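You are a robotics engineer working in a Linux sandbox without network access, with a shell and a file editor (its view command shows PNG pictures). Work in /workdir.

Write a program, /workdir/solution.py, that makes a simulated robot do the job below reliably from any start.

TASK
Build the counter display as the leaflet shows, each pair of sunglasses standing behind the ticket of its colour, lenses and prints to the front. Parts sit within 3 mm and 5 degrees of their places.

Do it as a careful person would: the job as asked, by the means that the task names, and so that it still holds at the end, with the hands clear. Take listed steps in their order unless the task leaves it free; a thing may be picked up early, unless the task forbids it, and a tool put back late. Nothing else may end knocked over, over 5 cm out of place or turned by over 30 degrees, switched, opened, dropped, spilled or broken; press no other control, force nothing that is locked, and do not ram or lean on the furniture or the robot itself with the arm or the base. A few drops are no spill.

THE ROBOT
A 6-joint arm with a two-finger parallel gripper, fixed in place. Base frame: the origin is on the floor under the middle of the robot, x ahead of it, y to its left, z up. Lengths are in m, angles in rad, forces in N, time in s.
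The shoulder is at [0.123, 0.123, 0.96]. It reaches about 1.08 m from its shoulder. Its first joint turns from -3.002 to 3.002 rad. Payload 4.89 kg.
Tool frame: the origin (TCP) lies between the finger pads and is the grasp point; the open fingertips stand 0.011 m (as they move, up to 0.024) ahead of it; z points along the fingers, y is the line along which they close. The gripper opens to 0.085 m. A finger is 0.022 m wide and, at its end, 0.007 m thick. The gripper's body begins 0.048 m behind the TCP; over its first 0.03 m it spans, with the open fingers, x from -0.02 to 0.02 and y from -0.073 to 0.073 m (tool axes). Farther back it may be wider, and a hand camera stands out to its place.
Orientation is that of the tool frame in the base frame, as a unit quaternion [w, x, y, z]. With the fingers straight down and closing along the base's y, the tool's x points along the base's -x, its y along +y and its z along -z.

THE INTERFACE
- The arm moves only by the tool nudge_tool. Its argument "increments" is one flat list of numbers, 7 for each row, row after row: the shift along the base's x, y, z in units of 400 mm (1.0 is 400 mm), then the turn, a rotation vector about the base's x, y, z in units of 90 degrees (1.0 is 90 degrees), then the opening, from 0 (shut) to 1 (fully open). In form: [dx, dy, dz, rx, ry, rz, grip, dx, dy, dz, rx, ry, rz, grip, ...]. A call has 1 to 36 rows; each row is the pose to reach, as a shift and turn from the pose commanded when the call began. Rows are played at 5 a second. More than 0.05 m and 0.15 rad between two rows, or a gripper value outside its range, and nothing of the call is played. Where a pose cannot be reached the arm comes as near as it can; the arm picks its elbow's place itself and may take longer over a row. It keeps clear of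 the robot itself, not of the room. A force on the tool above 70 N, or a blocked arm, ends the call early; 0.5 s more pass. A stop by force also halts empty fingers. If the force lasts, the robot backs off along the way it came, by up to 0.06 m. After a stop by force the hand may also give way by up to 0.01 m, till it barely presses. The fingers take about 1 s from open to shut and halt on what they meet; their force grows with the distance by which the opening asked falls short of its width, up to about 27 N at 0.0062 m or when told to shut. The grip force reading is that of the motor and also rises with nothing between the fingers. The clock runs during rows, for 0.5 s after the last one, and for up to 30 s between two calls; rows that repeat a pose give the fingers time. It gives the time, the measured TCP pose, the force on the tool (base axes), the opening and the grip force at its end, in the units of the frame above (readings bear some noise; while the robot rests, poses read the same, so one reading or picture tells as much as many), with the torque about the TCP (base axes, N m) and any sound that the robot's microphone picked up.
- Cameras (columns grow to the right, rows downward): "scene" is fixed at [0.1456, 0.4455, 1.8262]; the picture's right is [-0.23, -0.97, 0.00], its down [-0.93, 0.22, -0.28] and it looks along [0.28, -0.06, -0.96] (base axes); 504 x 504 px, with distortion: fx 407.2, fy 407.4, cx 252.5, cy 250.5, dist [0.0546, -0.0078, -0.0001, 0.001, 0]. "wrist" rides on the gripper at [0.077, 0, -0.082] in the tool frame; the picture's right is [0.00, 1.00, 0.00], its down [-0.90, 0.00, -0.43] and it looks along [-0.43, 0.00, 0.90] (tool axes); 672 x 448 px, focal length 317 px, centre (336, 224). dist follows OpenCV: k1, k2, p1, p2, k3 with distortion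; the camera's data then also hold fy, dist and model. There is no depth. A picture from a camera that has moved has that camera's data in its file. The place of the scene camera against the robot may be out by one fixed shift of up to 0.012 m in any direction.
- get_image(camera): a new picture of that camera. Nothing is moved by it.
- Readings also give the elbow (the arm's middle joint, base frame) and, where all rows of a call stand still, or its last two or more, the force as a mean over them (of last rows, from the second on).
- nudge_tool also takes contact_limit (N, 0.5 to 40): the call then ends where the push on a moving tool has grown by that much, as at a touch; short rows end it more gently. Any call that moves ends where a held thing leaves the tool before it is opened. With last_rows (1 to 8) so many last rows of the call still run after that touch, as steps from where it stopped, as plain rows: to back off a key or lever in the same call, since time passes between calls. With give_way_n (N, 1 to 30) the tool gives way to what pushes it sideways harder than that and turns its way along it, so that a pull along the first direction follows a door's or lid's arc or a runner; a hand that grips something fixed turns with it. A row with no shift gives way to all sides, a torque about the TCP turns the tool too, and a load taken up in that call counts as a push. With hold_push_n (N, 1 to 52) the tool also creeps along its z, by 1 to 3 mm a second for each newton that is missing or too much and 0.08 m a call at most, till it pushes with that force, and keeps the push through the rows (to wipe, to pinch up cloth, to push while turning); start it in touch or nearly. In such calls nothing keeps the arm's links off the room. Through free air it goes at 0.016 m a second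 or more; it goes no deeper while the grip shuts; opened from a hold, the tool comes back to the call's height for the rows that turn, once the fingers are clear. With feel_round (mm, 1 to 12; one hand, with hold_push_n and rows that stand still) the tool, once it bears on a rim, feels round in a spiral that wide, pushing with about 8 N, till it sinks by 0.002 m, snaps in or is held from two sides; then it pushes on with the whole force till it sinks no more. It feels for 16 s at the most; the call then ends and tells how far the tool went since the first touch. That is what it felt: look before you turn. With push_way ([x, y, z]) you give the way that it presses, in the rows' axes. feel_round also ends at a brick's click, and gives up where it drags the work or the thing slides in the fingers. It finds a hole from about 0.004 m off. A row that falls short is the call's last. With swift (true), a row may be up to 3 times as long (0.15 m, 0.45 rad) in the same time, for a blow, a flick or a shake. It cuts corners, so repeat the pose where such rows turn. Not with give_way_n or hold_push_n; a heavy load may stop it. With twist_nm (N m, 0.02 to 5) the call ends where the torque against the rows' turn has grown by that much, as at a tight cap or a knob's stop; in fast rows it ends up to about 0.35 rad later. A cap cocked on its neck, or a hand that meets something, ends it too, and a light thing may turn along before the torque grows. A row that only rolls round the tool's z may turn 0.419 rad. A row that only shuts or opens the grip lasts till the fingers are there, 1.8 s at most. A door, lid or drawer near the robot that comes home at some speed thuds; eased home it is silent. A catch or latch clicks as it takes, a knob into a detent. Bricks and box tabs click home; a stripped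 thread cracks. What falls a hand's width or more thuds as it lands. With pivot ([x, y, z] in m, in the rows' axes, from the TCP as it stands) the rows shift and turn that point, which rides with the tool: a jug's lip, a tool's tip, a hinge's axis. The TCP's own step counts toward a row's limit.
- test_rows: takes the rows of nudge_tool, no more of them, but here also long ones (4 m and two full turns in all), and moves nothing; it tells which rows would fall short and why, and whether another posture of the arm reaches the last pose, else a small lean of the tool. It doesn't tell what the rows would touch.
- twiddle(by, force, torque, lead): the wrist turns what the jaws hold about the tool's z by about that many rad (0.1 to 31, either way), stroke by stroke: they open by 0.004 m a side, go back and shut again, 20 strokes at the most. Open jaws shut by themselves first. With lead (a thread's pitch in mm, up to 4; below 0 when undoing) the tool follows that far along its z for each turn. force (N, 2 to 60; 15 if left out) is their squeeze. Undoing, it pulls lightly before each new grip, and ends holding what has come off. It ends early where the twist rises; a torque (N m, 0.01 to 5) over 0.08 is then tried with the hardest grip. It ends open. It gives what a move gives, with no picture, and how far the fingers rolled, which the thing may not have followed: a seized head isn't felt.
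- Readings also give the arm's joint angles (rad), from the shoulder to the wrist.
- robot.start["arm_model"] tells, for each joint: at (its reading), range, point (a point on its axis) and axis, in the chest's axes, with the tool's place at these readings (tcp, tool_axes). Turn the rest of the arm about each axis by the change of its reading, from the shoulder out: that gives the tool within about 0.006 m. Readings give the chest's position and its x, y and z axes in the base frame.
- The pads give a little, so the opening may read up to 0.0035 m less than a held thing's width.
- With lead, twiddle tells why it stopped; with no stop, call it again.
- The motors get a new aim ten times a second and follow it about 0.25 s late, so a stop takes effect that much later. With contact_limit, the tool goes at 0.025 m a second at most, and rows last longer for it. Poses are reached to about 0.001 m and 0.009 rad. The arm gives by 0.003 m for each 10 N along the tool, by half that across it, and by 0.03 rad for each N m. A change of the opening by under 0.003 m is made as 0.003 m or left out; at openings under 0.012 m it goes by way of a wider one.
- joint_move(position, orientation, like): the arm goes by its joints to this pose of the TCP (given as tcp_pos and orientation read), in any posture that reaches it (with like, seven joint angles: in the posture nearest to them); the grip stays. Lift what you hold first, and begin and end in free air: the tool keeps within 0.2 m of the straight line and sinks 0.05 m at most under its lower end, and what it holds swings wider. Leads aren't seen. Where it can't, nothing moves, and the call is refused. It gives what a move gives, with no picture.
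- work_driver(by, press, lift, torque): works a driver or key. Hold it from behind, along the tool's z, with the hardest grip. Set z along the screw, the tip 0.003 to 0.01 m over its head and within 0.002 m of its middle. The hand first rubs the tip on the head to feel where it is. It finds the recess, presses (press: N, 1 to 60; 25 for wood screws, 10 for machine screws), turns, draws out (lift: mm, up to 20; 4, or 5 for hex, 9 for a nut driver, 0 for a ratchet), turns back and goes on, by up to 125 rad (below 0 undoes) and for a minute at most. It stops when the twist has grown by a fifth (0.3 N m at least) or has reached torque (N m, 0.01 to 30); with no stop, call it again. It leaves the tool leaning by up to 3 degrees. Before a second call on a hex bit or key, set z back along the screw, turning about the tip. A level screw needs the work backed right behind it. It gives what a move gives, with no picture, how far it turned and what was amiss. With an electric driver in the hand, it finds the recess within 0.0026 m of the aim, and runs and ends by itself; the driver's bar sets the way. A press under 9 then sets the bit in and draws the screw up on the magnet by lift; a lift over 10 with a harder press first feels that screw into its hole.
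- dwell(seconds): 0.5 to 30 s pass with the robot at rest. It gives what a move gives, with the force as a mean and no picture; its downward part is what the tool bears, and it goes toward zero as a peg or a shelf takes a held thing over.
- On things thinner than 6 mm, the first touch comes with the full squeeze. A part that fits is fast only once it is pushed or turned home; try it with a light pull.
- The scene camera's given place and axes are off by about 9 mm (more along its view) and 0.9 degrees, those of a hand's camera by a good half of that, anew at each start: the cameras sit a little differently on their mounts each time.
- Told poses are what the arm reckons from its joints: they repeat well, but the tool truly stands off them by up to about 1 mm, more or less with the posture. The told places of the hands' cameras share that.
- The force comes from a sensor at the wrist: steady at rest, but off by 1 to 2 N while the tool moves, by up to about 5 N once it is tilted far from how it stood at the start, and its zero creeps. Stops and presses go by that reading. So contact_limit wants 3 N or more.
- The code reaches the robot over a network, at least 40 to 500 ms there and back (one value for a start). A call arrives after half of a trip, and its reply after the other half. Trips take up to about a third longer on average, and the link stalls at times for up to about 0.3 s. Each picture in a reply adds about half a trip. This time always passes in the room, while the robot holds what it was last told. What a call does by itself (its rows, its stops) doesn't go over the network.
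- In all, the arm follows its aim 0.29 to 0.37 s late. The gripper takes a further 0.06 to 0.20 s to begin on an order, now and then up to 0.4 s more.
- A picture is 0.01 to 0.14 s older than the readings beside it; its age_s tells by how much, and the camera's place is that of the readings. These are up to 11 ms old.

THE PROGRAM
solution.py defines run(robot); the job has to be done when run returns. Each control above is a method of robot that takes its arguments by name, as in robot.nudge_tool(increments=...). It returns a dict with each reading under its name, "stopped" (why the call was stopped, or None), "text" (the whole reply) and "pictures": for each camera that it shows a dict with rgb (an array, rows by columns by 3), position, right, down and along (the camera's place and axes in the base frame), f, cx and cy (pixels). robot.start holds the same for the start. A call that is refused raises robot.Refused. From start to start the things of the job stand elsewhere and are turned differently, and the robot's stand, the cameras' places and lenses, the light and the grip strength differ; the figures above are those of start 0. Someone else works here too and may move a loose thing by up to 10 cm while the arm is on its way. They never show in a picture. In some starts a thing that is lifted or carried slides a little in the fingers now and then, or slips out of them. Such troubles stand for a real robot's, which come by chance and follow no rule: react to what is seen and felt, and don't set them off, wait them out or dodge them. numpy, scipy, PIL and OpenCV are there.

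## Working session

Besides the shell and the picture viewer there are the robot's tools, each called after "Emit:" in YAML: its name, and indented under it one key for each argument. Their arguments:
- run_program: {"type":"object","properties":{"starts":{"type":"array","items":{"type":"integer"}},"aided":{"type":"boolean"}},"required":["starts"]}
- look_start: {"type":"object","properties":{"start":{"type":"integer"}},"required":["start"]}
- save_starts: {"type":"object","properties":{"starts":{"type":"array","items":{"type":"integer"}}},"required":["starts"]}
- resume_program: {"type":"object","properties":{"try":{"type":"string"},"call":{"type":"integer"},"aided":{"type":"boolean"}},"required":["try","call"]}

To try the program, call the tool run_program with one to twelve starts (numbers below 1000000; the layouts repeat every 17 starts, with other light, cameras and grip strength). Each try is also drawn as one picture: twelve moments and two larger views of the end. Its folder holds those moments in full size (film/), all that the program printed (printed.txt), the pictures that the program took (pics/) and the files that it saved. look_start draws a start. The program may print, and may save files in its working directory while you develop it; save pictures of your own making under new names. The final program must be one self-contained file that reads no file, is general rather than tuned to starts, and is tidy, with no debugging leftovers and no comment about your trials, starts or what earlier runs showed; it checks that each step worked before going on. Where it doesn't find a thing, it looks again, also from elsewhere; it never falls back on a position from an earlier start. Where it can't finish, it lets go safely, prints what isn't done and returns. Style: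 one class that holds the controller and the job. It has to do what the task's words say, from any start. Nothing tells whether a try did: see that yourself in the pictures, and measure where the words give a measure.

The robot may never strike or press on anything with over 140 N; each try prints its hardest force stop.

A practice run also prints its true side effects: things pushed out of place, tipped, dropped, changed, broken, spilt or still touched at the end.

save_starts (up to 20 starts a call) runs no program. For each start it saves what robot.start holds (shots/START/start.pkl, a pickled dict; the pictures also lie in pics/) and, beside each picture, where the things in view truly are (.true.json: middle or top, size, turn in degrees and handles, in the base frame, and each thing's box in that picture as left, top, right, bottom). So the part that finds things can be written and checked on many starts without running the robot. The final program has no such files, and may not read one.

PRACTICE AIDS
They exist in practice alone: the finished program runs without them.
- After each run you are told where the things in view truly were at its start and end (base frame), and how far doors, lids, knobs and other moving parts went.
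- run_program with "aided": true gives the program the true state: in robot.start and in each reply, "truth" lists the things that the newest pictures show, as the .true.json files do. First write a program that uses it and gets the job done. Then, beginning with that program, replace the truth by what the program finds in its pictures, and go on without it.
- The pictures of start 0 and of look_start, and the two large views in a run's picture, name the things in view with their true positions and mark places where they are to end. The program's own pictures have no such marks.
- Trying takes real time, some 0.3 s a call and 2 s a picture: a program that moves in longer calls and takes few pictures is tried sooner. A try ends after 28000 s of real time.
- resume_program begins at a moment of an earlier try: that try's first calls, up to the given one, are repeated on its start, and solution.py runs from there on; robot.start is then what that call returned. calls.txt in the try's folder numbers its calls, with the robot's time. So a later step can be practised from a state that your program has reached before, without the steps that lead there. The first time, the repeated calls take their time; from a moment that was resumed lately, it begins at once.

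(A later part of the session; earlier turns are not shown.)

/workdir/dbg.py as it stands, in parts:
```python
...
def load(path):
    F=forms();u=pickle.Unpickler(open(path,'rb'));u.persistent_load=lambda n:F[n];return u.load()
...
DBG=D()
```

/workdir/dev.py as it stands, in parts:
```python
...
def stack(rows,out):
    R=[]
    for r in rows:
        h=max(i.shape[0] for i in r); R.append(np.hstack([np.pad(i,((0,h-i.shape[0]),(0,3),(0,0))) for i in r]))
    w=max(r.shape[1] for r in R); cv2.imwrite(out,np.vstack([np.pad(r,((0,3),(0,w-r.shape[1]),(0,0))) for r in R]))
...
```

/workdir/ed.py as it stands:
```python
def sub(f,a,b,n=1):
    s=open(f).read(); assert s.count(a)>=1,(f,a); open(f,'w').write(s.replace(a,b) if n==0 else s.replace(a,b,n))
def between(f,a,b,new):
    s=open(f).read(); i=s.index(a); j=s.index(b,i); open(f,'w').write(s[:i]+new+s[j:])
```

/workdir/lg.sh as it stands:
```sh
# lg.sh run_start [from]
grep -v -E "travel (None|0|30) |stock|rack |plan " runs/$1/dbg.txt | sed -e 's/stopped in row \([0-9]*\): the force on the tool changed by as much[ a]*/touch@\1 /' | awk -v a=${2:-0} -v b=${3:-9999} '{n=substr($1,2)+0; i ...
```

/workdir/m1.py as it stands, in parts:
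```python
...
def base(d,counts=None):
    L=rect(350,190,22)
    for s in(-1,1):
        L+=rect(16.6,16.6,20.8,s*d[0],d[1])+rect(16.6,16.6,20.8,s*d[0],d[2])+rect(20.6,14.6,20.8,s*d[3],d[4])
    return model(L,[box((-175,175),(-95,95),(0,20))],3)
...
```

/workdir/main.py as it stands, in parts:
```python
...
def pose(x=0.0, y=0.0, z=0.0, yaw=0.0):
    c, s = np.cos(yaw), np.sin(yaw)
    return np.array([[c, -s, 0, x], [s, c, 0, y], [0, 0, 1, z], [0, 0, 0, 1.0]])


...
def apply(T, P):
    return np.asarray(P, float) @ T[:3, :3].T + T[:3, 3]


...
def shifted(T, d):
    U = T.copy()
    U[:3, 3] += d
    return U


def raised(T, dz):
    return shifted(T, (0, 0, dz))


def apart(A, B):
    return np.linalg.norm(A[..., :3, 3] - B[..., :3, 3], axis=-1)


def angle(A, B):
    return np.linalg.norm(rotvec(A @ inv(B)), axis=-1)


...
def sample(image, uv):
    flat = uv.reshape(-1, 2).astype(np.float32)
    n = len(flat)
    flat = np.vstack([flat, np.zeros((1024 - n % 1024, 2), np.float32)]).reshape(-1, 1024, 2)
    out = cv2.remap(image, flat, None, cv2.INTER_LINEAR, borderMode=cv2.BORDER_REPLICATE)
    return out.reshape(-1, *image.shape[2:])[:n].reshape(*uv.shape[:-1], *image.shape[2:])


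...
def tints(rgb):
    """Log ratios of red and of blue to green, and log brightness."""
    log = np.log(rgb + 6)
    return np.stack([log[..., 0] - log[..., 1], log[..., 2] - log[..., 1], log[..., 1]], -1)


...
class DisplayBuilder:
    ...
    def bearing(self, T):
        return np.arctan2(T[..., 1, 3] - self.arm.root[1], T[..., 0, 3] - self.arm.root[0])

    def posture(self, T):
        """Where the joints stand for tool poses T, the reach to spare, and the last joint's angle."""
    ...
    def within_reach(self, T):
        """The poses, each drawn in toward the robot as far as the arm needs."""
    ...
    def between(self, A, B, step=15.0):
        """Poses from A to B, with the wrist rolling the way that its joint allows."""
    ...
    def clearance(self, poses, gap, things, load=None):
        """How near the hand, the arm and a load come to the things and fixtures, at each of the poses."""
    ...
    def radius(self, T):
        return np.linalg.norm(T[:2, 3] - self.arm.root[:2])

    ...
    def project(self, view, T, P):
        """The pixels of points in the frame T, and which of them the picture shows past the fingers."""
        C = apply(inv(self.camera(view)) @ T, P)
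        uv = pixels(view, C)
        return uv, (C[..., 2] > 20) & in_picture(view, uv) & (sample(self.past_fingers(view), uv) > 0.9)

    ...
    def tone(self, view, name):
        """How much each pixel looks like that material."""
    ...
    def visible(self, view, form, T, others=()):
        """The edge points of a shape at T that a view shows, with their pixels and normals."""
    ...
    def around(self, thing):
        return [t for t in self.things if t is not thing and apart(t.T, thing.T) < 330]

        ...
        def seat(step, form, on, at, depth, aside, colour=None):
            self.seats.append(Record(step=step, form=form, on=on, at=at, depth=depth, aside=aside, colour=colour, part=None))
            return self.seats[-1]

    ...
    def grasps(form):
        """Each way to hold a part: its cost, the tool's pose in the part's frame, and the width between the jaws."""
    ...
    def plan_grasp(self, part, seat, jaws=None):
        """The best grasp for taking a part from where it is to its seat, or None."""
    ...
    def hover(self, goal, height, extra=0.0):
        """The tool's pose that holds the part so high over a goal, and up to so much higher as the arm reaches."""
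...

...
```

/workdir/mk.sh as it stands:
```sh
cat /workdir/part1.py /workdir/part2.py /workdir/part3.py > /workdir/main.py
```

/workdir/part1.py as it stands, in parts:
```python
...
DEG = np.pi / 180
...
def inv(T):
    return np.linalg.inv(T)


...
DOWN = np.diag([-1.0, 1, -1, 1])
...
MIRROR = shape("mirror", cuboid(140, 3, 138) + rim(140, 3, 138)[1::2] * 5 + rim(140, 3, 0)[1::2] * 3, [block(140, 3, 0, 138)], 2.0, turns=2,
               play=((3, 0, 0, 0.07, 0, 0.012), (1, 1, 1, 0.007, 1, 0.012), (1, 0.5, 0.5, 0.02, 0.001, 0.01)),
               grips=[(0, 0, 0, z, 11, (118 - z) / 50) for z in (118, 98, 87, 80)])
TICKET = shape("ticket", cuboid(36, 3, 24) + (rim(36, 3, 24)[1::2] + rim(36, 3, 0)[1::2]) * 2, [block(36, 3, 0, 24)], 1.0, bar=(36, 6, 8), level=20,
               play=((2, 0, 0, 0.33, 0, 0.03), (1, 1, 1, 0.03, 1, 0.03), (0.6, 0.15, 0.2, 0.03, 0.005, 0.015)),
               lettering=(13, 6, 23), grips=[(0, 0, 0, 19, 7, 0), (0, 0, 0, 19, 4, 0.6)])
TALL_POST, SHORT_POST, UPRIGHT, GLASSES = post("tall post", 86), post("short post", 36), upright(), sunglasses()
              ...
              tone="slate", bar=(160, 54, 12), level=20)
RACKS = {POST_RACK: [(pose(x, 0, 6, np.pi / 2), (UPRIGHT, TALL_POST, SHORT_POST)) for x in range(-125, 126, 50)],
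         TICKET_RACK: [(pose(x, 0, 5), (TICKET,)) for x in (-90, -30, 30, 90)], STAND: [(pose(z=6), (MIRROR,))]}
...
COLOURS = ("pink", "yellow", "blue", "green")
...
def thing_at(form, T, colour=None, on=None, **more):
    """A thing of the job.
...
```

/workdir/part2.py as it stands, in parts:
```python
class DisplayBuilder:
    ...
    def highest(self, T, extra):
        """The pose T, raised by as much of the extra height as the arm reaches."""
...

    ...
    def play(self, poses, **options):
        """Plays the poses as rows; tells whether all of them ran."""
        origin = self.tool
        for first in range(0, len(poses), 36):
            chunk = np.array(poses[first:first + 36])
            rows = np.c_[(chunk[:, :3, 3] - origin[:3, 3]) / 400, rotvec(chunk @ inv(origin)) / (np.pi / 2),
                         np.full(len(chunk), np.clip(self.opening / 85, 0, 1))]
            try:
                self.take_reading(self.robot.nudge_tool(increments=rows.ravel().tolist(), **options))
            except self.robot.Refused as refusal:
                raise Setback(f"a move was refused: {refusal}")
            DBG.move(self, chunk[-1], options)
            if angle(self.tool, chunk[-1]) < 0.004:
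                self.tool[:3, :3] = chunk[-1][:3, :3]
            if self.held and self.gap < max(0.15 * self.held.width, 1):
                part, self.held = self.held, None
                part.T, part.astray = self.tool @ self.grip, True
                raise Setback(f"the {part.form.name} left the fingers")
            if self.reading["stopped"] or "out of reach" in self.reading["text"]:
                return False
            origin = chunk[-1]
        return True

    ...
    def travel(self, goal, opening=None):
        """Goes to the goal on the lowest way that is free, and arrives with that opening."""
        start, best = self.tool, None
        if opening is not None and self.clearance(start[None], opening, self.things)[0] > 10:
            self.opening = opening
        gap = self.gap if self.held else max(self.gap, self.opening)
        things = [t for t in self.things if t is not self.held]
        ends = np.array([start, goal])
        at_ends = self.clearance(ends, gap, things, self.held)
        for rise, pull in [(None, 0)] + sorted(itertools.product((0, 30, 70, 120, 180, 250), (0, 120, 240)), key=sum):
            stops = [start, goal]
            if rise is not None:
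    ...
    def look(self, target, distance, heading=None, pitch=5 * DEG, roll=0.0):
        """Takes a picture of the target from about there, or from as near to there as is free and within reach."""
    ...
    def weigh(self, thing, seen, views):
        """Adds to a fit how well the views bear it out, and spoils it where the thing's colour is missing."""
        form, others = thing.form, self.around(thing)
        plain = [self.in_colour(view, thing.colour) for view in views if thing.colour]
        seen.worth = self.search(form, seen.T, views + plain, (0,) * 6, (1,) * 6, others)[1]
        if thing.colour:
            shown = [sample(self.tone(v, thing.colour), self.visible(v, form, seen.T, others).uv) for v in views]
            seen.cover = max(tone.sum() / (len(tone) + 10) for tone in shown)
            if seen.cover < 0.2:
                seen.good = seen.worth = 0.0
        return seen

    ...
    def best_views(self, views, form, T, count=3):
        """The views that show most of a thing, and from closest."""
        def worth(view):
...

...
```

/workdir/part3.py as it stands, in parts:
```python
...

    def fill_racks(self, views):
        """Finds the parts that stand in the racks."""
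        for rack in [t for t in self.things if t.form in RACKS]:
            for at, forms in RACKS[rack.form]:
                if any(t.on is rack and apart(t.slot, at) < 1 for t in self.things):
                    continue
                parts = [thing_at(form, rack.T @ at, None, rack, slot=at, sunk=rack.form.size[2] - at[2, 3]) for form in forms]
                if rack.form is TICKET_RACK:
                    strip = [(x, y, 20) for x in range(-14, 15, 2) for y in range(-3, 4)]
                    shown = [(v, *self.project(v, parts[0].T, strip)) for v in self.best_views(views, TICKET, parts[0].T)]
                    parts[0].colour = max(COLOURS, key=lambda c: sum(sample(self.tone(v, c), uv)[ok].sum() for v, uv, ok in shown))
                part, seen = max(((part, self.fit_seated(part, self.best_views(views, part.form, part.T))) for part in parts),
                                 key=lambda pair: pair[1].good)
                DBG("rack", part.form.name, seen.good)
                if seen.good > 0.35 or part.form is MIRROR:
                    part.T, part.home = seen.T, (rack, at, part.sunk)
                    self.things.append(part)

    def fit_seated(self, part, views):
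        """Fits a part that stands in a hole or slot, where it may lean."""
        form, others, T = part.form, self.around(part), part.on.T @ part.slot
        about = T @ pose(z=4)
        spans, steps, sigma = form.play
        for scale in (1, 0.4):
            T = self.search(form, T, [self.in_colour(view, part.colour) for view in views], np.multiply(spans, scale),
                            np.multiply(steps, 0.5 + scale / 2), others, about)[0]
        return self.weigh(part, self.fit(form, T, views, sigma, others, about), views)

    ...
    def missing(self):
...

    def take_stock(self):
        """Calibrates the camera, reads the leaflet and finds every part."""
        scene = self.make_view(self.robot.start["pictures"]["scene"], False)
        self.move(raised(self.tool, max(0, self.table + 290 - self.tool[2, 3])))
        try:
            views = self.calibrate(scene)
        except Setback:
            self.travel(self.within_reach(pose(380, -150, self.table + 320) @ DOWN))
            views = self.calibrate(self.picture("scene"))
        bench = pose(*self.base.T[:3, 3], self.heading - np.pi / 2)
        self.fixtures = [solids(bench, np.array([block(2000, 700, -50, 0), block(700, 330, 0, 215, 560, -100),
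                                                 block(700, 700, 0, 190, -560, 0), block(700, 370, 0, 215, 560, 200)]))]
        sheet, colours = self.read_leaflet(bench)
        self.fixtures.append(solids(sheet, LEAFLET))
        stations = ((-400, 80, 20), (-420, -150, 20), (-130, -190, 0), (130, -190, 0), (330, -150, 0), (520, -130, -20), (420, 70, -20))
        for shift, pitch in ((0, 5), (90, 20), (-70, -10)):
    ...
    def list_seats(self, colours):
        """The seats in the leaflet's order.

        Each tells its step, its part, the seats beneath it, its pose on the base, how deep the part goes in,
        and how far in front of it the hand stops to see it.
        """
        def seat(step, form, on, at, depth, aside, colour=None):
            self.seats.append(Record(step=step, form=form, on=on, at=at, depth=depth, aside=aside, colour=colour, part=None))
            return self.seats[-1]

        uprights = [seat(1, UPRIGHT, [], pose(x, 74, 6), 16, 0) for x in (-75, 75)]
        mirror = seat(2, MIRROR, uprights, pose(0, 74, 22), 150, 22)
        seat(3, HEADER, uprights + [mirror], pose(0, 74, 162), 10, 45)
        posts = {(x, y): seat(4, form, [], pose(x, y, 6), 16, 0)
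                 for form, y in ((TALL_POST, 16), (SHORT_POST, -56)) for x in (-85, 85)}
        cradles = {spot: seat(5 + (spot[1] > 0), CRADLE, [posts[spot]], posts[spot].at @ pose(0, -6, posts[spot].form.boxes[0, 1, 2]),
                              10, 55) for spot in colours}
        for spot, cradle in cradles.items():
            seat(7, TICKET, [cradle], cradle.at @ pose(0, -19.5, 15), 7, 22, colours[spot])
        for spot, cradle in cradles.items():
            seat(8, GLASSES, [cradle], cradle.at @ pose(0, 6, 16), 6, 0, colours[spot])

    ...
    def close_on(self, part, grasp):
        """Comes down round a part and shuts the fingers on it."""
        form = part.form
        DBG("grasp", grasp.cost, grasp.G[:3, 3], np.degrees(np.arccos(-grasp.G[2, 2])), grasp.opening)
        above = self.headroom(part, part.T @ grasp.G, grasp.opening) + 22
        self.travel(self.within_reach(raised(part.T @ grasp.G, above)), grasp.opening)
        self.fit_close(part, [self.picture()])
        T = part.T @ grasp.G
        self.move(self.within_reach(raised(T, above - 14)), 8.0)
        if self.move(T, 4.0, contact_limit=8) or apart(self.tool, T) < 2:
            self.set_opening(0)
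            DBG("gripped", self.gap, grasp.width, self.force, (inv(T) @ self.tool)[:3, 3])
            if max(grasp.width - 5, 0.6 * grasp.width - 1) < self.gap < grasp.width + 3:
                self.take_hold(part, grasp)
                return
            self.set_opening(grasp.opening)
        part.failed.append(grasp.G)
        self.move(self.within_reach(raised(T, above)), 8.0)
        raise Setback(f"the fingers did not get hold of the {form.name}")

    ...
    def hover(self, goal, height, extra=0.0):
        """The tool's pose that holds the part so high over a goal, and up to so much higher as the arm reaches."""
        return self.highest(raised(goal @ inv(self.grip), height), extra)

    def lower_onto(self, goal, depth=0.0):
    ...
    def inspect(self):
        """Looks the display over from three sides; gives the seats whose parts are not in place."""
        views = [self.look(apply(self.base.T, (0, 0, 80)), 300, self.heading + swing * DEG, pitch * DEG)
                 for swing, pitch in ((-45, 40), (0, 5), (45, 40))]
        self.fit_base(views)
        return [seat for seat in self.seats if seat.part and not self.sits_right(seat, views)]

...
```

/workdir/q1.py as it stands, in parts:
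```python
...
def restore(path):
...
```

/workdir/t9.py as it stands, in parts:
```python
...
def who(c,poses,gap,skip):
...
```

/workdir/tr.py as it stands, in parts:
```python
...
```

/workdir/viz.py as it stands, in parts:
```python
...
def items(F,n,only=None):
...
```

```bash
cd /workdir && cp part1.py p1_v7.py; cp part2.py p2_v7.py; cp part3.py p3_v7.py; for r in 59 60 64 65 66 67; do grep -E "placed ticket" runs/022_start$r/dbg.txt | cut -c1-200 | tail -8 | sed "s/^/$r /"; done | head -50; cat q1.py
```

```text
59 #348 placed ticket 282 (0.91 0.61 [0.65 0.54 -0.15] [0.26 0.19 0.04]) (0.87 0.59 [0.80 1.21 -0.54] [1.89 -1.10 -1.38])
59 #373 placed ticket 286 (0.93 0.58 [-0.19 0.06 -0.18] [0.10 -0.10 -0.14]) (0.92 0.58 [-0.18 0.06 -0.22] [0.10 -0.22 -0.12])
59 #399 placed ticket 283 (0.95 0.56 [0.38 0.46 0.12] [0.22 -0.01 0.22]) (0.95 0.56 [0.43 0.53 0.13] [0.69 -0.19 0.23])
59 #428 placed ticket 279 (0.86 0.60 [0.49 1.41 -0.18] [0.01 -0.13 -0.88]) (0.88 0.58 [0.62 1.73 -0.31] [1.03 -0.70 -1.54])
59 #532 placed ticket 432 (0.00 0.00 [0.37 0.83 -0.08] [0.28 0.06 0.21]) (0.66 0.46 [3.08 5.67 -4.49] [17.1 -8.98 -0.14])
59 #532 placed ticket 432 (0.73 0.48 [-0.48 0.56 -0.16] [0.14 -0.15 0.26]) (0.70 0.47 [-0.21 3.66 -0.03] [15.1 1.12 -0.48])
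59 #532 placed ticket 435 (0.83 0.49 [0.09 0.73 0.16] [0.34 -0.04 0.22]) (0.68 0.45 [0.22 1.01 5.10] [2.91 3.39 -0.26])
59 #532 placed ticket 435 (0.89 0.50 [0.55 1.53 0.25] [0.12 -0.22 -0.25]) (0.89 0.50 [0.51 1.84 0.78] [2.56 -0.21 0.09])
60 #354 placed ticket 290 (0.84 0.60 [-0.41 0.19 -0.51] [0.26 0.14 -0.18]) (0.85 0.60 [-0.47 0.33 -0.55] [1.07 0.50 -0.21])
60 #382 placed ticket 285 (0.95 0.58 [0.12 -0.04 -0.44] [0.27 -0.07 -0.56]) (0.95 0.58 [0.17 0.04 -0.59] [0.52 -0.08 -0.49])
60 #411 placed ticket 282 (0.96 0.55 [-0.00 0.84 -0.43] [0.20 -0.06 0.19]) (0.98 0.56 [0.03 0.92 -0.53] [0.53 -0.04 0.25])
60 #440 placed ticket 286 (0.94 0.60 [-0.34 1.00 -0.26] [0.03 0.11 -0.05]) (0.90 0.60 [-0.34 1.18 -0.34] [0.61 0.19 -0.12])
60 #551 placed ticket 432 (0.00 0.00 [-0.53 -1.69 -0.36] [0.49 0.08 0.42]) (0.00 0.00 [-0.43 1.01 -0.15] [13.7 -0.51 -0.18])
60 #551 placed ticket 432 (0.74 0.48 [0.47 0.62 -0.06] [0.36 -0.03 -0.04]) (0.71 0.47 [0.18 3.19 0.73] [12.8 0.64 -1.28])
60 #551 placed ticket 435 (0.80 0.49 [-0.68 0.89 0.06] [0.28 -0.05 -0.19]) (0.64 0.43 [-0.83 0.75 5.41] [2.90 -1.69 -0.60])
60 #551 placed ticket 435 (0.85 0.49 [-0.18 1.08 0.08] [0.01 0.23 0.18]) (0.68 0.43 [-0.12 1.00 4.53] [0.83 1.18 0.12])
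64 #367 placed ticket 290 (0.91 0.51 [-0.96 -0.26 0.28] [0.09 0.19 -0.23]) (0.91 0.51 [-0.89 -0.22 0.15] [0.14 0.76 -0.14])
64 #422 placed ticket 432 (0.00 0.00 [-1.46 0.18 0.40] [0.06 0.23 0.16]) (0.00 0.00 [-1.66 2.85 -0.92] [13.9 4.43 -1.29])
65 #604 placed ticket 278 (0.87 0.55 [-1.65 -0.63 -0.25] [-0.16 0.02 0.12]) (0.88 0.55 [-1.72 -0.97 -0.36] [-2.09 0.33 0.16])
65 #629 placed ticket 282 (0.95 0.54 [-0.62 0.64 -0.40] [-0.06 0.02 -0.53]) (0.94 0.54 [-0.60 0.60 -0.50] [-0.31 -0.04 -0.54])
65 #655 placed ticket 280 (0.78 0.54 [-0.52 -0.25 -0.34] [0.00 -0.14 -0.71]) (0.81 0.54 [-0.44 0.03 -0.42] [1.23 -0.75 -0.95])
65 #683 placed ticket 278 (0.92 0.59 [-0.23 -0.53 -0.30] [-0.02 0.01 -0.09]) (0.92 0.59 [-0.25 -0.53 -0.31] [-0.04 0.06 -0.07])
65 #841 placed ticket 432 (0.00 0.00 [-0.96 -0.38 -0.16] [-0.11 -0.04 0.72]) (0.00 0.00 [-0.54 3.02 -1.85] [13.0 0.76 -0.21])
65 #841 placed ticket 432 (0.00 0.00 [-1.38 0.92 -0.31] [0.07 0.03 -0.16]) (0.00 0.00 [-1.70 3.63 -0.09] [13.9 1.73 -1.85])
65 #841 placed ticket 435 (0.86 0.50 [-0.56 0.40 0.00] [-0.00 -0.25 -0.26]) (0.82 0.50 [-0.71 0.51 0.71] [2.43 -0.90 -0.19])
65 #841 placed ticket 435 (0.83 0.49 [-0.32 0.80 -0.30] [-0.13 0.05 -0.24]) (0.77 0.49 [-0.45 1.57 -0.16] [3.74 0.36 -0.37])
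66 #360 placed ticket 291 (0.90 0.58 [-0.34 -0.57 0.13] [-0.20 0.61 1.01]) (0.84 0.60 [-0.33 0.12 -0.02] [2.26 0.94 0.58])
66 #385 placed ticket 286 (0.97 0.58 [0.71 -0.06 -0.55] [0.21 -0.14 -0.53]) (0.97 0.58 [0.78 0.00 -0.62] [0.53 -0.35 -0.55])
66 #414 placed ticket 283 (0.96 0.57 [-0.73 0.38 -0.15] [0.27 0.01 0.21]) (0.96 0.56 [-0.75 0.46 -0.17] [0.73 0.10 0.24])
66 #443 placed ticket 290 (0.90 0.59 [0.32 -0.08 0.16] [-0.10 0.39 1.69]) (0.87 0.58 [0.25 0.01 0.18] [0.37 1.14 1.97])
66 #554 placed ticket 432 (0.00 0.00 [0.08 0.43 0.21] [-0.24 0.70 0.42]) (0.73 0.44 [0.71 3.05 1.62] [13.4 -5.63 -1.12])
66 #554 placed ticket 427 (0.00 0.00 [0.17 0.79 -0.39] [0.12 -0.22 -0.39]) (0.00 0.00 [0.43 3.65 -0.34] [14.0 -1.90 -1.37])
66 #554 placed ticket 438 (0.84 0.51 [-0.76 0.71 0.25] [0.28 -0.13 -0.10]) (0.84 0.50 [-0.66 0.60 0.58] [0.63 -0.47 -0.31])
66 #554 placed ticket 435 (0.81 0.51 [0.23 0.60 0.24] [-0.12 0.40 1.03]) (0.85 0.50 [0.18 0.38 0.22] [-1.33 0.60 1.21])
67 #333 placed ticket 292 (0.78 0.54 [-0.28 0.79 -0.32] [-0.09 0.35 1.87]) (0.76 0.53 [-0.52 0.80 -0.28] [0.33 1.85 2.27])
67 #359 placed ticket 289 (0.84 0.53 [-0.47 0.61 -0.28] [0.00 -0.06 0.23]) (0.82 0.53 [-0.47 0.41 -0.52] [-1.44 -0.09 0.19])
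67 #385 placed ticket 291 (0.78 0.54 [0.03 -0.61 -0.10] [-0.03 0.41 1.57]) (0.79 0.53 [-0.08 -0.44 -0.20] [0.74 1.89 2.02])
67 #468 placed ticket 432 (0.00 0.00 [-0.68 0.56 -0.29] [-0.01 0.35 1.59]) (0.66 0.43 [-0.01 3.76 -1.01] [14.0 -3.68 0.54])
67 #468 placed ticket 444 (0.71 0.46 [-0.90 0.05 -0.08] [0.08 -0.07 -0.22]) (0.51 0.40 [-1.19 -0.13 5.20] [1.46 -1.73 -0.88])
67 #468 placed ticket 435 (0.76 0.46 [0.35 -0.23 -0.16] [-0.08 0.59 0.49]) (0.74 0.46 [-0.01 0.52 0.17] [4.07 1.58 -0.43])
from viz import *
import dbg
def restore(path):
    c=DisplayBuilder.__new__(DisplayBuilder);vars(c).update(dbg.load(path));return c
if __name__=='__main__':
    c=restore('runs/010_start36/state95.pkl');part=[t for t in c.things if t.form is MIRROR][0];seat=c.seats[2]
    print(c.radius(part.T),part.T)
    for cost,G,w in c.grasps(MIRROR)[:40]:
        goal=c.base.T@seat.at
        print('%.1f'%cost,G[:3,3],'%.0f'%np.degrees(np.arccos(-G[2,2])),[ (round(float(c.posture(T).spare)),round(float(c.posture(T).roll),1)) for T in (part.T@G,raised(part.T@G,48),raised(goal@G,158),raised(goal@pose(yaw=np.pi)@G,158))],
          c.approach_cost(part.T@G,w+14,part,[part.on],48),[c.approach_cost(goal@pose(yaw=y)@G,w+7,part,[c.base],158) for y in (0,np.pi)])
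```

```bash
cd /workdir && cat > t17.py <<'E'
from q1 import *
d='runs/022_start65';c=restore(sorted(glob.glob(d+'/state83*.pkl'))[-1])
_,V,F,L=load(d,{837,839,841});ims=[]
for s in c.seats:
    if s.form is TICKET:
        row=[]
        for v in V.values():
            e=c.visible(v,TICKET,s.part.T,c.around(s.part));m=(0,0,12)
            uv=c.project(v,s.part.T,m+(e.P-m)*0.7)[0]
            t=c.tone(v,s.colour);tint=sample(tints(v.smooth)-c.cast,uv)
            print(s.colour,v.n,len(e.P),sample(t,e.uv).mean().round(2),sample(t,uv).mean().round(2),np.median(tint,0))
            x,y=uv.mean(0).astype(int);row.append(cv2.resize(v.rgb[y-30:y+30,x-40:x+40,::-1][::-1,::-1].astype(np.uint8),None,fx=3,fy=3,interpolation=cv2.INTER_CUBIC))
        ims.append(row)
stack(ims,'v/a.png')
E
python3 t17.py
```

```text
blue 837 144 0.12 0.3 [-0.11  0.3  -0.42]
blue 839 144 0.04 0.1 [-0.11  0.32 -0.72]
blue 841 144 0.17 0.35 [-0.11  0.32 -0.26]
yellow 837 143 0.14 0.44 [ 0.08 -0.25  0.12]
yellow 839 142 0.17 0.48 [ 0.13 -0.32 -0.46]
yellow 841 143 0.13 0.44 [ 0.11 -0.29 -0.08]
pink 837 144 0.76 0.82 [ 0.42  0.33 -0.6 ]
pink 839 147 0.53 0.82 [ 0.3   0.28 -0.38]
pink 841 144 0.82 0.9 [ 0.36  0.31 -0.53]
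green 837 143 0.78 0.79 [-0.3  -0.17 -0.43]
green 839 146 0.3 0.58 [-0.2   0.02 -0.32]
green 841 143 0.7 0.73 [-0.31 -0.13 -0.7 ]
```

View /workdir/v/a.png

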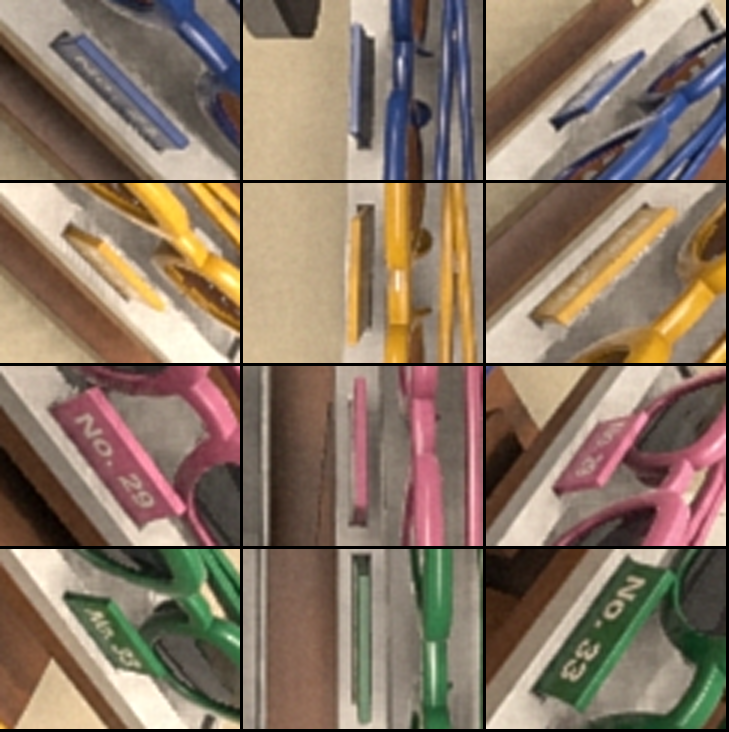

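```bash
cd /workdir && sh lg.sh 022_start62 378 440 | cut -c1-150 | head -50; ls runs/022_start62/state3*; cat t9.py | head -20
```

```text
#378 base 0.87 253 [-0.23 0.09 -0.09] 0.07
#378 placed cradle 914 (0.88 0.71 [-0.64 0.03 0.02] [-0.36 -0.02 -0.07]) (0.88 0.71 [-0.64 0.03 0.02] [-0.36 -0.02 -0.07])
#378 placed ticket 299 (0.76 0.61 [-1.19 0.12 -0.35] [0.02 0.06 -0.19]) (0.74 0.61 [-1.07 0.11 -0.74] [0.04 -0.56 -0.20])
#378 ===== ticket yellow [85.0 -81.5 57.0]
#382 lettering ticket yellow 52.5 False
#382 grasp 8.62 [0.00 0.00 39.4] 0.00 25.0
#384 pregrasp 0.94 155 [-0.00 0.00 0.00] [-0.00 -0.00 0.00]
#387 gripped 2.70 3.00 [0.50 0.00 -0.40] [-0.12 0.49 0.20]
#388 anchor 1.00 62 [0.03 0.16 0.00] -0.02
#390 held ticket  (0.29 1.00 [-0.01 0.00 -0.14] -0.06) 
#390 travel 250 240 -14.6 [17.9 15.5]
#390 SETBACK no free way was found
#392 held ticket  (0.31 1.00 [0.00 0.02 -0.17] -0.06) 
#393   move touch@23 [-0.03 -0.36 6.17] gap 2.70 F [0.00 0.60 0.30] ()
#393 rested [0.00 0.60 0.30] [0.22 -0.17 0.17]
#396 ===== ticket yellow [85.0 -81.5 57.0]
#400 lettering ticket yellow 53.4 True
#400 grasp 8.62 [0.00 0.00 39.4] 0.00 25.0
#402 pregrasp 0.98 163 [0.00 0.00 0.00] [-0.00 0.00 -0.00]
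#405 gripped 2.70 3.00 [0.20 0.10 0.40] [-0.31 0.26 -0.73]
#406 anchor 1.00 57 [0.62 0.01 0.01] -0.01
#408 held ticket  (0.30 1.00 [-0.05 0.04 -0.04] -0.06) 
#408 travel 250 240 -15.3 [17.4 15.5]
#408 SETBACK no free way was found
#410 held ticket  (0.32 0.99 [-0.01 0.01 -0.23] -0.07) 
#411   move touch@23 [0.13 0.06 6.13] gap 2.70 F [0.40 0.10 0.30] ()
#411 rested [0.40 0.10 0.30] [0.05 0.14 0.13]
#414 ===== ticket yellow [85.0 -81.5 57.0]
#418 lettering ticket yellow 53.3 True
#418 grasp 8.62 [0.00 0.00 39.4] 0.00 25.0
#420 pregrasp 0.93 151 [-0.00 0.00 0.00] [0.00 -0.00 0.00]
#423 gripped 2.70 3.00 [0.10 0.10 0.30] [0.08 0.03 0.10]
#424 anchor 0.89 57 [0.34 0.09 0.00] -0.00
#426 held ticket  (0.34 1.00 [-0.04 0.02 -0.51] -0.05) 
#426 travel 250 240 -14.8 [18.8 15.5]
#426 SETBACK no free way was found
#428 held ticket  (0.34 1.00 [0.00 0.04 -0.52] -0.07) 
#429   move touch@22 [0.23 0.07 6.82] gap 2.70 F [0.70 0.20 0.10] ()
#429 rested [0.70 0.20 0.10] [0.38 0.05 0.83]
#432 ===== ticket yellow [85.0 -81.5 57.0]
#436 lettering ticket yellow 56.5 True
#436 grasp 8.62 [0.00 0.00 39.4] 0.00 25.0
#438 pregrasp 0.81 151 [0.00 0.00 0.00] [0.00 -0.00 -0.00]
runs/022_start62/state301.pkl
runs/022_start62/state325.pkl
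runs/022_start62/state349.pkl
runs/022_start62/state35.pkl
runs/022_start62/state378.pkl
runs/022_start62/state396.pkl
from viz import *
from q1 import restore
def who(c,poses,gap,skip):
    fx=c.fixtures;out=[]
    for i,f in enumerate(fx):
        for j in range(len(f[0])):
            c.fixtures=[(f[0][j:j+1],f[1][j:j+1])];out.append(('fix%d.%d'%(i,j),c.clearance(poses,gap,[]).min()))
    c.fixtures=[]
    for t in c.things:
        if t is not skip: out.append((t.form.name+str(t.colour or ''),c.clearance(poses,gap,[t]).min()))
    c.fixtures=fx
    return [(n,round(float(d))) for n,d in out if d<10]
if __name__=='__main__':
  c=restore('runs/017_start37/state240.pkl');part=[t for t in c.things if t.form is SHORT_POST and not t.on][0]
  for cost,G,w in c.grasps(part.form):
    T=part.T@G
    if c.posture(T).spare>5 and cost<9: print('%.1f'%cost,G[:3,3],who(c,np.array([T,raised(T,30)]),w+8,part))
  for t in c.things:
    if apart(t.T,part.T)<200: print(t.form.name,(inv(pose(*part.T[:3,3],c.bearing(part.T)))@t.T)[:3,3])
  c=restore('runs/017_start35/state317.pkl');thing=[t for t in c.things if t.form is CRADLE and not t.on][0]
```

```bash
cd /workdir && cat > t18.py <<'E'
from t9 import *
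import time
c=restore('runs/022_start62/state378.pkl');seat=[s for s in c.seats if s.form is TICKET and s.colour=='yellow'][0]
part=[t for t in c.things if t.form is TICKET and t.colour=='yellow'][0]
_,V,F,L=load('runs/022_start62',{390})
c.tool=V[390].tool;c.gap=2.7;c.held=part;G=[g for g in c.grasps(TICKET) if g[0]==0]
part.T=part.T@pose(yaw=np.pi)
grasp=c.plan_grasp(part,seat);c.grip=inv(grasp.G)
beside=c.base.T@pose(0,-seat.aside)@seat.at@grasp.turn;goal=c.hover(beside,seat.depth+8,20)
B=inv(c.base.T)
print('start',(B@c.tool)[:3],c.posture(c.tool).roll,'\ngoal',(B@goal)[:3],c.posture(goal).roll,c.posture(goal).spare,'root',apply(B,c.arm.root))
for dz in (0,20,40,70,100,150,200,250):
    T=c.within_reach(raised(goal,dz)[None]);print(dz,(B@T[0])[:3,3],who(c,T,2.7,part),c.clearance(T,2.7,[t for t in c.things if t is not part]))
E
python3 t18.py
```

```text
start [[  0.99  -0.12   0.    35.4 ]
 [ -0.12  -0.99  -0.   240.76]
 [  0.     0.    -1.    80.36]] 1.6308814929143614 
goal [[  -1.      0.     -0.     85.  ]
 [   0.      1.     -0.   -103.5 ]
 [   0.     -0.     -1.    111.36]] -1.552714153343596 -13.061455639784185 root [-65.38 808.17 219.16]
0 [ 82.87 -90.58 111.36] [] [23.97]
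20 [ 82.29 -87.05 131.36] [] [38.59]
40 [ 81.62 -83.02 151.36] [] [47.6]
70 [ 80.47 -76.01 181.36] [] [51.51]
100 [ 79.11 -67.81 211.36] [] [60.]
150 [ 76.4  -51.38 261.36] [] [60.]
200 [ 73.09 -31.3  311.36] [] [60.]
250 [ 69.13  -7.26 361.36] [] [60.]
```

```bash
cd /workdir && cat >> t18.py <<'E'
self=c;start=c.tool;ends=np.array([start,goal]);things=[t for t in c.things if t is not part];gap=2.7
at_ends = self.clearance(ends, gap, things, self.held);print(at_ends)
for rise,pull in ((70,0),(120,0),(180,0),(250,0),(120,120),(180,120)):
    t0=time.time()
    stops=[start,goal]
    tops = [raised(T, ends[:, 2, 3].max() + rise - T[2, 3]) for T in ends]
    drawn = [shifted(T, pose(yaw=self.bearing(T))[:3, 0] * -min(pull, max(self.radius(T) - 480, 0))) for T in tops]
    stops[1:1] = [tops[0], *drawn, tops[1]] if pull else tops
    legs = [self.within_reach(self.between(A, B)) for A, B in zip(stops, stops[1:]) if apart(A, B) + angle(A, B) > 0.01]
    path = np.concatenate(legs)
    away = [np.linalg.norm(path[:, :2, 3] - T[:2, 3], axis=1) + 100 * angle(path, T) for T in ends]
    needed = np.minimum(18, np.minimum(*(cc - 1.5 + 0.25 * d for cc, d in zip(at_ends, away))))
    m=(self.clearance(path, gap, things, self.held) - needed);i=m.argmin()
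    print(rise,pull,m.min(),i,len(path),(B@path[i])[:3,3],who(c,path[i][None],gap,part),time.time()-t0)
E
python3 t18.py | tail -7
```

```text
[17.38 15.49]
70 0 -42.12849998474121 22 45 [ 59.45  73.85 181.36] [('header', -24), ('upright', -5), ('mirror', -3)] 0.023946285247802734
120 0 -36.55490493774414 27 53 [ 60.95  63.41 231.36] [('header', 8)] 0.024940013885498047
180 0 -14.69887257167457 59 60 [ 82.87 -90.58 111.36] [] 0.02721858024597168
250 0 -14.69887257167457 68 69 [ 82.87 -90.58 111.36] [] 0.029778480529785156
120 120 -36.53917694091797 44 68 [ 56.94  73.2  231.36] [('header', 8)] 0.031077861785888672
180 120 -14.69887257167457 74 75 [ 82.87 -90.58 111.36] [] 0.03366279602050781
```

```bash
cd /workdir && sh lg.sh 022_start65 269 300 | cut -c1-170 | head -36;  sh lg.sh 022_start65 410 470 | grep -E "held|insert|push|anchor|grasp"| cut -c1-170 | head -30
```

```text
#269 base 0.93 373 [0.14 -0.20 -0.03] -0.04
#269 placed short post 350 (0.96 0.66 [0.02 -0.53 0.06] [0.03 -0.08 -0.26]) (0.96 0.66 [0.02 -0.53 0.06] [0.03 -0.08 -0.26])
#269 NOTE costs [[7.33 7.33 8.82 12.3] [7.13 7.13 8.62 12.4] [9.59 9.59 14.4 12.7] [10.1 10.2 9.68 11.0]]
#269 ===== cradle None [-85.0 -62.0 42.0]
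#271 grasp 8.87 [0.00 0.00 24.9] 0.00 65.0
#273 pregrasp 0.92 737 [0.41 0.72 0.03] [0.00 -0.00 -0.01]
#276 gripped 50.9 51.0 [-0.60 0.20 1.50] [0.28 0.58 -0.17]
#277 anchor 0.90 603 [0.24 0.32 0.05] -0.08
#279 held cradle  (0.61 0.89 [-0.08 -0.01 -0.20] -0.15) 
#281 held cradle  (0.60 0.90 [-0.12 -0.02 -0.10] -0.19) 
#283 held cradle  (0.62 0.90 [-0.11 -0.01 -0.11] -0.17) 
#283 base 1.00 54 [0.59 0.25 0.15] 0.02
#283 carrier short post 0.89 168 [0.95 -0.38 -0.08] [-0.06 0.03 0.02]
#285 align [-0.44 0.03 0.20]
#286 align [0.46 -0.37 -0.10]
#287 align [-0.44 -0.27 0.00]
#288 align [-0.04 0.73 0.20]
#289   move touch@6 [0.06 0.03 18.5] gap 50.9 F [-0.30 0.20 -0.60] ()
#289 insert (0 0) 12.5 [-0.30 0.20 -0.60] [0.09 0.22 12.5]
#291 held cradle J (0.56 0.90 [-0.14 -0.04 2.35] -0.30) (0.63 0.82 [0.47 -0.09 1.95] -1.05) 
#293 held cradle J (0.59 0.89 [-0.11 -0.05 2.31] -0.36) 
#295 held cradle  (0.60 0.88 [-0.10 -0.04 2.38] -0.24) 
#297 held cradle  (0.60 0.90 [-0.09 -0.03 2.39] -0.21) 
#297 base 0.69 67 [0.60 0.25 0.11] -0.04
#297 carrier short post 0.86 168 [1.10 -0.26 -0.06] [-0.01 0.04 -0.23]
#299 align [0.06 -0.11 -0.20]
#300   move touch@8 [0.46 0.19 15.9] gap 50.9 F [0.20 0.20 -0.20] ()
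#300 insert (0 0) 9.90 [0.20 0.20 -0.20] [0.16 0.79 9.90]
#410 held cradle J (0.60 0.89 [-0.07 -0.03 2.33] -0.31) 
#412 held cradle J (0.56 0.88 [-0.09 -0.04 2.33] -0.34) (0.61 0.88 [-0.09 -0.04 2.37] -0.32) 
#414 held cradle  (0.41 0.47 [0.43 0.17 0.64] -0.31) (0.66 0.94 [0.00 -0.02 8.35] -0.81) SLID
#419 grasp 8.74 [0.00 0.00 24.9] 0.00 73.0
#421 pregrasp 0.95 738 [-0.17 0.31 0.33] [-0.00 0.00 0.02]
#425 anchor 0.78 602 [0.31 -0.38 -0.01] -0.09
#427 held cradle  (0.62 0.85 [-0.03 0.02 -0.18] -0.22) 
#429 held cradle  (0.60 0.84 [-0.02 0.04 -0.21] -0.16) 
#431 held cradle  (0.60 0.83 [-0.02 0.03 -0.17] -0.17) 
#437 push on 6.76 [0.82 -0.20]
#438 push on 6.66 [0.81 -0.14]
#439 insert (0 0) 6.76 [-0.50 0.10 0.70] [0.63 -0.17 6.76]
#441 held cradle J (0.65 0.83 [-0.12 0.02 -0.29] -0.65) 
#443 held cradle J (0.65 0.86 [-0.12 0.02 -0.26] -0.71) 
#445 held cradle  (0.60 0.82 [-0.01 0.03 -0.20] -0.14) 
#447 held cradle  (0.60 0.82 [-0.01 0.03 -0.17] -0.17) 
#450 push on 6.47 [0.13 0.09]
#451 push on 6.27 [0.16 0.17]
#452 insert (0 0) 6.17 [-0.40 0.50 0.30] [0.14 0.17 6.17]
#454 held cradle J (0.65 0.85 [-0.12 0.02 -0.31] -0.61) 
#459 push on 6.67 [0.50 -0.48]
#460 push on 6.67 [0.49 -0.20]
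#461 insert (1.20 0) 6.57 [-0.20 0.00 0.40] [0.42 -0.12 6.70]
#463 held cradle J (0.65 0.85 [-0.12 0.02 -0.29] -0.61) 
#468 push on 6.37 [-1.05 0.02]
#469 push on 6.37 [-1.13 0.23]
#470 insert (-1.20 0) 6.17 [0.00 0.30 0.60] [-0.69 1.07 6.28]
```

```bash
cd /workdir && python3 tr.py 022_start65 "cradle,short" 273 297 301 421 440 453 462 471 480 490 500 | awk '{print}' | grep -v -E "\[ *-?(1[0-9][0-9]|[2-9][0-9][0-9])" | head -50;  sh lg.sh 022_start65 297 490 | grep -E "insert|carrier"| cut -c1-120 | head -50
```

```text
273 short post [-83.9 -56.6  29. ] yaw 0.0 tilt 0
273 short post [ 85.1 -55.8  29. ] yaw 0.0 tilt 0
297 short post [-83.9 -56.6  29. ] yaw 0.0 tilt 0
297 short post [ 85.1 -55.8  29. ] yaw 0.0 tilt 0
297 display cradle [ -84.9 -116.8   70. ] yaw 0.0 tilt 0
301 short post [-83.9 -56.6  29. ] yaw 0.0 tilt 0
301 short post [ 85.1 -55.8  29. ] yaw 0.0 tilt 0
301 display cradle [-84.5 -63.   66. ] yaw 0.0 tilt 0
421 short post [-84.6 -55.9  29. ] yaw 0.0 tilt 0
421 short post [ 85.1 -55.8  29. ] yaw 0.0 tilt 0
440 short post [-84.6 -55.9  29. ] yaw 0.0 tilt 0
440 short post [ 85.1 -55.8  29. ] yaw 0.0 tilt 0
440 display cradle [-84.5 -63.   66. ] yaw 0.0 tilt 0
453 short post [-84.6 -55.9  29. ] yaw 0.0 tilt 0
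453 short post [ 85.1 -55.8  29. ] yaw 0.0 tilt 0
453 display cradle [-85.2 -62.3  66. ] yaw 0.0 tilt 1
462 short post [-84.6 -57.3  29. ] yaw 0.0 tilt 1
462 short post [ 85.1 -55.8  29. ] yaw 0.0 tilt 0
462 display cradle [-84.5 -63.   66. ] yaw 0.0 tilt 0
471 short post [-83.9 -56.6  29. ] yaw 0.0 tilt 0
471 short post [ 85.1 -55.8  29. ] yaw 0.0 tilt 0
471 display cradle [-85.2 -62.3  66. ] yaw 0.0 tilt 0
480 short post [-83.9 -56.6  29. ] yaw 0.0 tilt 0
480 short post [ 85.1 -55.8  29. ] yaw 0.0 tilt 0
480 display cradle [-83.8 -63.7  66. ] yaw 0.0 tilt 0
490 short post [-84.6 -57.3  29. ] yaw 0.0 tilt 0
490 short post [ 85.1 -55.8  29. ] yaw 0.0 tilt 0
490 display cradle [-85.2 -62.3  53. ] yaw 0.0 tilt 0
500 short post [-84.6 -57.3  29. ] yaw 0.0 tilt 0
500 short post [ 85.1 -55.8  29. ] yaw 0.0 tilt 0
500 display cradle [  84.8 -116.6   91. ] yaw 0.0 tilt 0
500 display cradle [-85.2 -62.3  53. ] yaw 0.0 tilt 0
#297 carrier short post 0.86 168 [1.10 -0.26 -0.06] [-0.01 0.04 -0.23]
#300 insert (0 0) 9.90 [0.20 0.20 -0.20] [0.16 0.79 9.90]
#307 insert (1.20 0) 10.1 [-0.30 -0.40 -0.20] [1.35 0.00 10.2]
#314 insert (-1.20 0) 10.00 [-0.10 0.10 0.10] [-1.40 0.04 10.1]
#321 insert (0 1.20) 10.1 [-0.30 -0.20 -0.10] [0.54 1.05 10.2]
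#325 insert (0 -1.20) 9.80 [-0.70 0.20 -0.90] [-0.40 -0.90 9.88]
#333 carrier short post 0.86 168 [0.97 -0.40 -0.05] [-0.07 -0.15 -0.25]
#337 insert (0 0) 9.65 [-0.60 -0.50 -0.40] [-0.14 0.72 9.66]
#344 insert (2.40 0) 9.95 [-0.50 -0.40 -0.30] [2.62 1.41 10.1]
#351 insert (-2.40 0) 9.75 [-0.30 -0.10 -0.10] [-2.53 0.75 9.88]
#358 insert (0 2.40) 9.95 [-0.40 -0.30 -0.20] [-0.41 3.23 10.1]
#367 insert (0 -2.40) 4.35 [0.10 0.00 0.50] [0.30 -1.74 4.46]
#375 carrier short post 0.90 168 [1.08 -0.01 -0.04] [-0.08 -0.12 -0.30]
#380 insert (1.50 1.50) 9.97 [-0.10 0.40 0.60] [1.48 1.65 9.97]
#386 insert (-1.50 -1.50) 4.17 [-0.30 -1.00 0.60] [-1.99 -1.46 4.29]
#392 insert (1.50 -1.50) 4.07 [-0.20 0.20 0.50] [1.79 -1.46 4.18]
#398 insert (-1.50 1.50) 4.57 [0.30 -0.10 0.50] [-2.23 1.40 4.91]
#404 insert (3.60 0) 4.07 [-0.80 0.50 0.60] [2.63 0.38 4.16]
#408 insert (-3.60 0) 9.77 [-0.80 -0.20 0.00] [-3.66 0.43 9.94]
#431 carrier short post 0.88 168 [-0.12 -0.68 -0.03] [-0.06 -0.00 -0.12]
#439 insert (0 0) 6.76 [-0.50 0.10 0.70] [0.63 -0.17 6.76]
#447 carrier short post 0.88 168 [-0.13 -0.77 -0.08] [0.02 0.08 0.19]
#452 insert (0 0) 6.17 [-0.40 0.50 0.30] [0.14 0.17 6.17]
#461 insert (1.20 0) 6.57 [-0.20 0.00 0.40] [0.42 -0.12 6.70]
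#470 insert (-1.20 0) 6.17 [0.00 0.30 0.60] [-0.69 1.07 6.28]
#476 insert (0 1.20) 6.17 [-0.30 0.10 0.80] [0.16 0.99 6.28]
#483 insert (0 -1.20) 0.57 [-0.10 0.10 0.80] [-0.27 -0.32 0.69]
```

```bash
cd /workdir && cat > e5.py <<'E'
from ed import *
sub('part2.py','''            if self.held and self.gap < max(0.15 * self.held.width, 1):
''','''            if self.held and (self.gap < max(0.15 * self.held.width, 1) or "left the tool" in (self.reading["stopped"] or "")):
''')
sub('part2.py','''        start, best = self.tool, None
        if opening''','''        start, goal, best = self.tool, self.within_reach(goal), None
        if opening''')
sub('part2.py','''            shown = [sample(self.tone(v, thing.colour), self.visible(v, form, seen.T, others).uv) for v in views]
''','''            core = np.array([0, 0, form.size[2] / 2])
            inside = [core + (self.visible(v, form, seen.T, others).P - core) * (0.7 if form is TICKET else 1) for v in views]
            shown = [sample(self.tone(v, thing.colour), self.project(v, seen.T, P)[0]) for v, P in zip(views, inside)]
''')
sub('part3.py','''        return self.highest(raised(goal @ inv(self.grip), height), extra)
''','''        return self.within_reach(self.highest(raised(goal @ inv(self.grip), height), extra))
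''')
sub('part3.py','''        self.travel(self.within_reach(pose(380, -150, self.table + 320) @ DOWN))''','''        self.travel(pose(380, -150, self.table + 320) @ DOWN)''')
sub('part3.py','''self.travel(self.within_reach(raised(part.T @ grasp.G, above)), grasp.opening)''','''self.travel(raised(part.T @ grasp.G, above), grasp.opening)''')
sub('part1.py','(UPRIGHT, TALL_POST, SHORT_POST)) for x','(UPRIGHT, TALL_POST)) for x')
between('part3.py','    def fill_racks(self, views):','    def fit_seated','''    def fill_racks(self, views):
        """Finds the parts that stand in the racks, the surest first."""
        tries = []
        for rack in [t for t in self.things if t.form in RACKS]:
            for at, forms in RACKS[rack.form]:
                for form in forms:
                    part = thing_at(form, rack.T @ at, None, rack, slot=at, sunk=rack.form.size[2] - at[2, 3])
                    near = self.best_views(views, form, part.T)
                    if form is TICKET:
                        strip = [(x, y, 20) for x in range(-14, 15, 2) for y in range(-3, 4)]
                        shown = [(v, *self.project(v, part.T, strip)) for v in near]
                        part.colour = max(COLOURS, key=lambda c: sum(sample(self.tone(v, c), uv)[ok].sum() for v, uv, ok in shown))
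                    tries.append((self.fit_seated(part, near), part))
        for seen, part in sorted(tries, key=lambda pair: -pair[0].good):
            wanted = any(form is part.form and colour == part.colour for form, colour, _ in self.missing())
            vacant = not any(t.on is part.on and t.slot is part.slot for t in self.things)
            DBG("rack", part.form.name, seen.good, wanted and vacant)
            if wanted and vacant and (seen.good > 0.35 or part.form is MIRROR):
                part.T, part.home = seen.T, (part.on, part.slot, part.sunk)
                self.things.append(part)

''')
sub('part3.py','''self.look(apply(self.base.T, (0, 0, 80)), 300, self.heading + swing * DEG, pitch * DEG)
                 for swing, pitch in ((-45, 40), (0, 5), (45, 40))]''','''self.look(apply(self.base.T, (0, -35, 80)), 300, self.heading + swing * DEG, pitch * DEG)
                 for swing, pitch in ((-40, 45), (0, 5), (40, 45))]''')
sub('part3.py','''            seat(7, TICKET, [cradle], cradle.at @ pose(0, -19.5, 15), 7, 22, colours[spot])
        for spot, cradle in cradles.items():
''','''            seat(7, TICKET, [cradle], cradle.at @ pose(0, -19.5, 15), 7, 22, colours[spot])
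        for spot, cradle in cradles.items():
''')
E
python3 e5.py && sh mk.sh && python3 -c "import main"; grep -h "rack " runs/022*/dbg.txt | awk '{print $3,$4,$5}' | sort | awk '{k=$1; if($1=="tall"||$1=="short"){k=$1" "$2;v=$3}else v=$2; a[k]=a[k]" "v} END{for(k in a) print k":"a[k]}' | cut -c1-330
```

```text
((base: None None None None None None None None None
mirror: 0.57 0.61 0.62 0.63 0.68 0.72 0.72 0.74 0.80
upright: 0.42 0.55 0.59 0.63 0.63 0.66 0.66 0.67 0.72 0.72 0.72 0.73 0.73 0.74 0.77 0.79 0.80 0.83
short post: 0.23 0.25 0.25 0.25 0.26 0.27 0.27 0.27 0.28 0.29 0.29 0.32 0.38
tall post: 0.25 0.26 0.26 0.27 0.31 0.32 0.34 0.63 0.63 0.65 0.70 0.73 0.73 0.74 0.74 0.74 0.76 0.77 0.78 0.79 0.80 0.81 0.81 0.83 0.83
recover: ((0.00 ((0.00 ((0.00 ((0.00 ((0.00 ((0.10 ((0.14 ((0.16 ((0.21 ((0.21 ((0.21 ((0.22 ((0.22 ((0.22 ((0.22 ((0.22 ((0.22 ((0.22 ((0.22 ((0.23 ((0.23 ((0.23 ((0.23 ((0.23 ((0.23 ((0.23 ((0.24 ((0.25 ((0.25 ((0.25 ((0.25 ((0.89
ticket: 0.50 0.50 0.69 0.71 0.75 0.76 0.77 0.77 0.80 0.80 0.81 0.83 0.83 0.84 0.85 0.86 0.87 0.87 0.87 0.88 0.88 0.88 0.89 0.89 0.89 0.89 0.90 0.90 0.90 0.91 0.92 0.93 0.93 0.93 0.93 0.97
```

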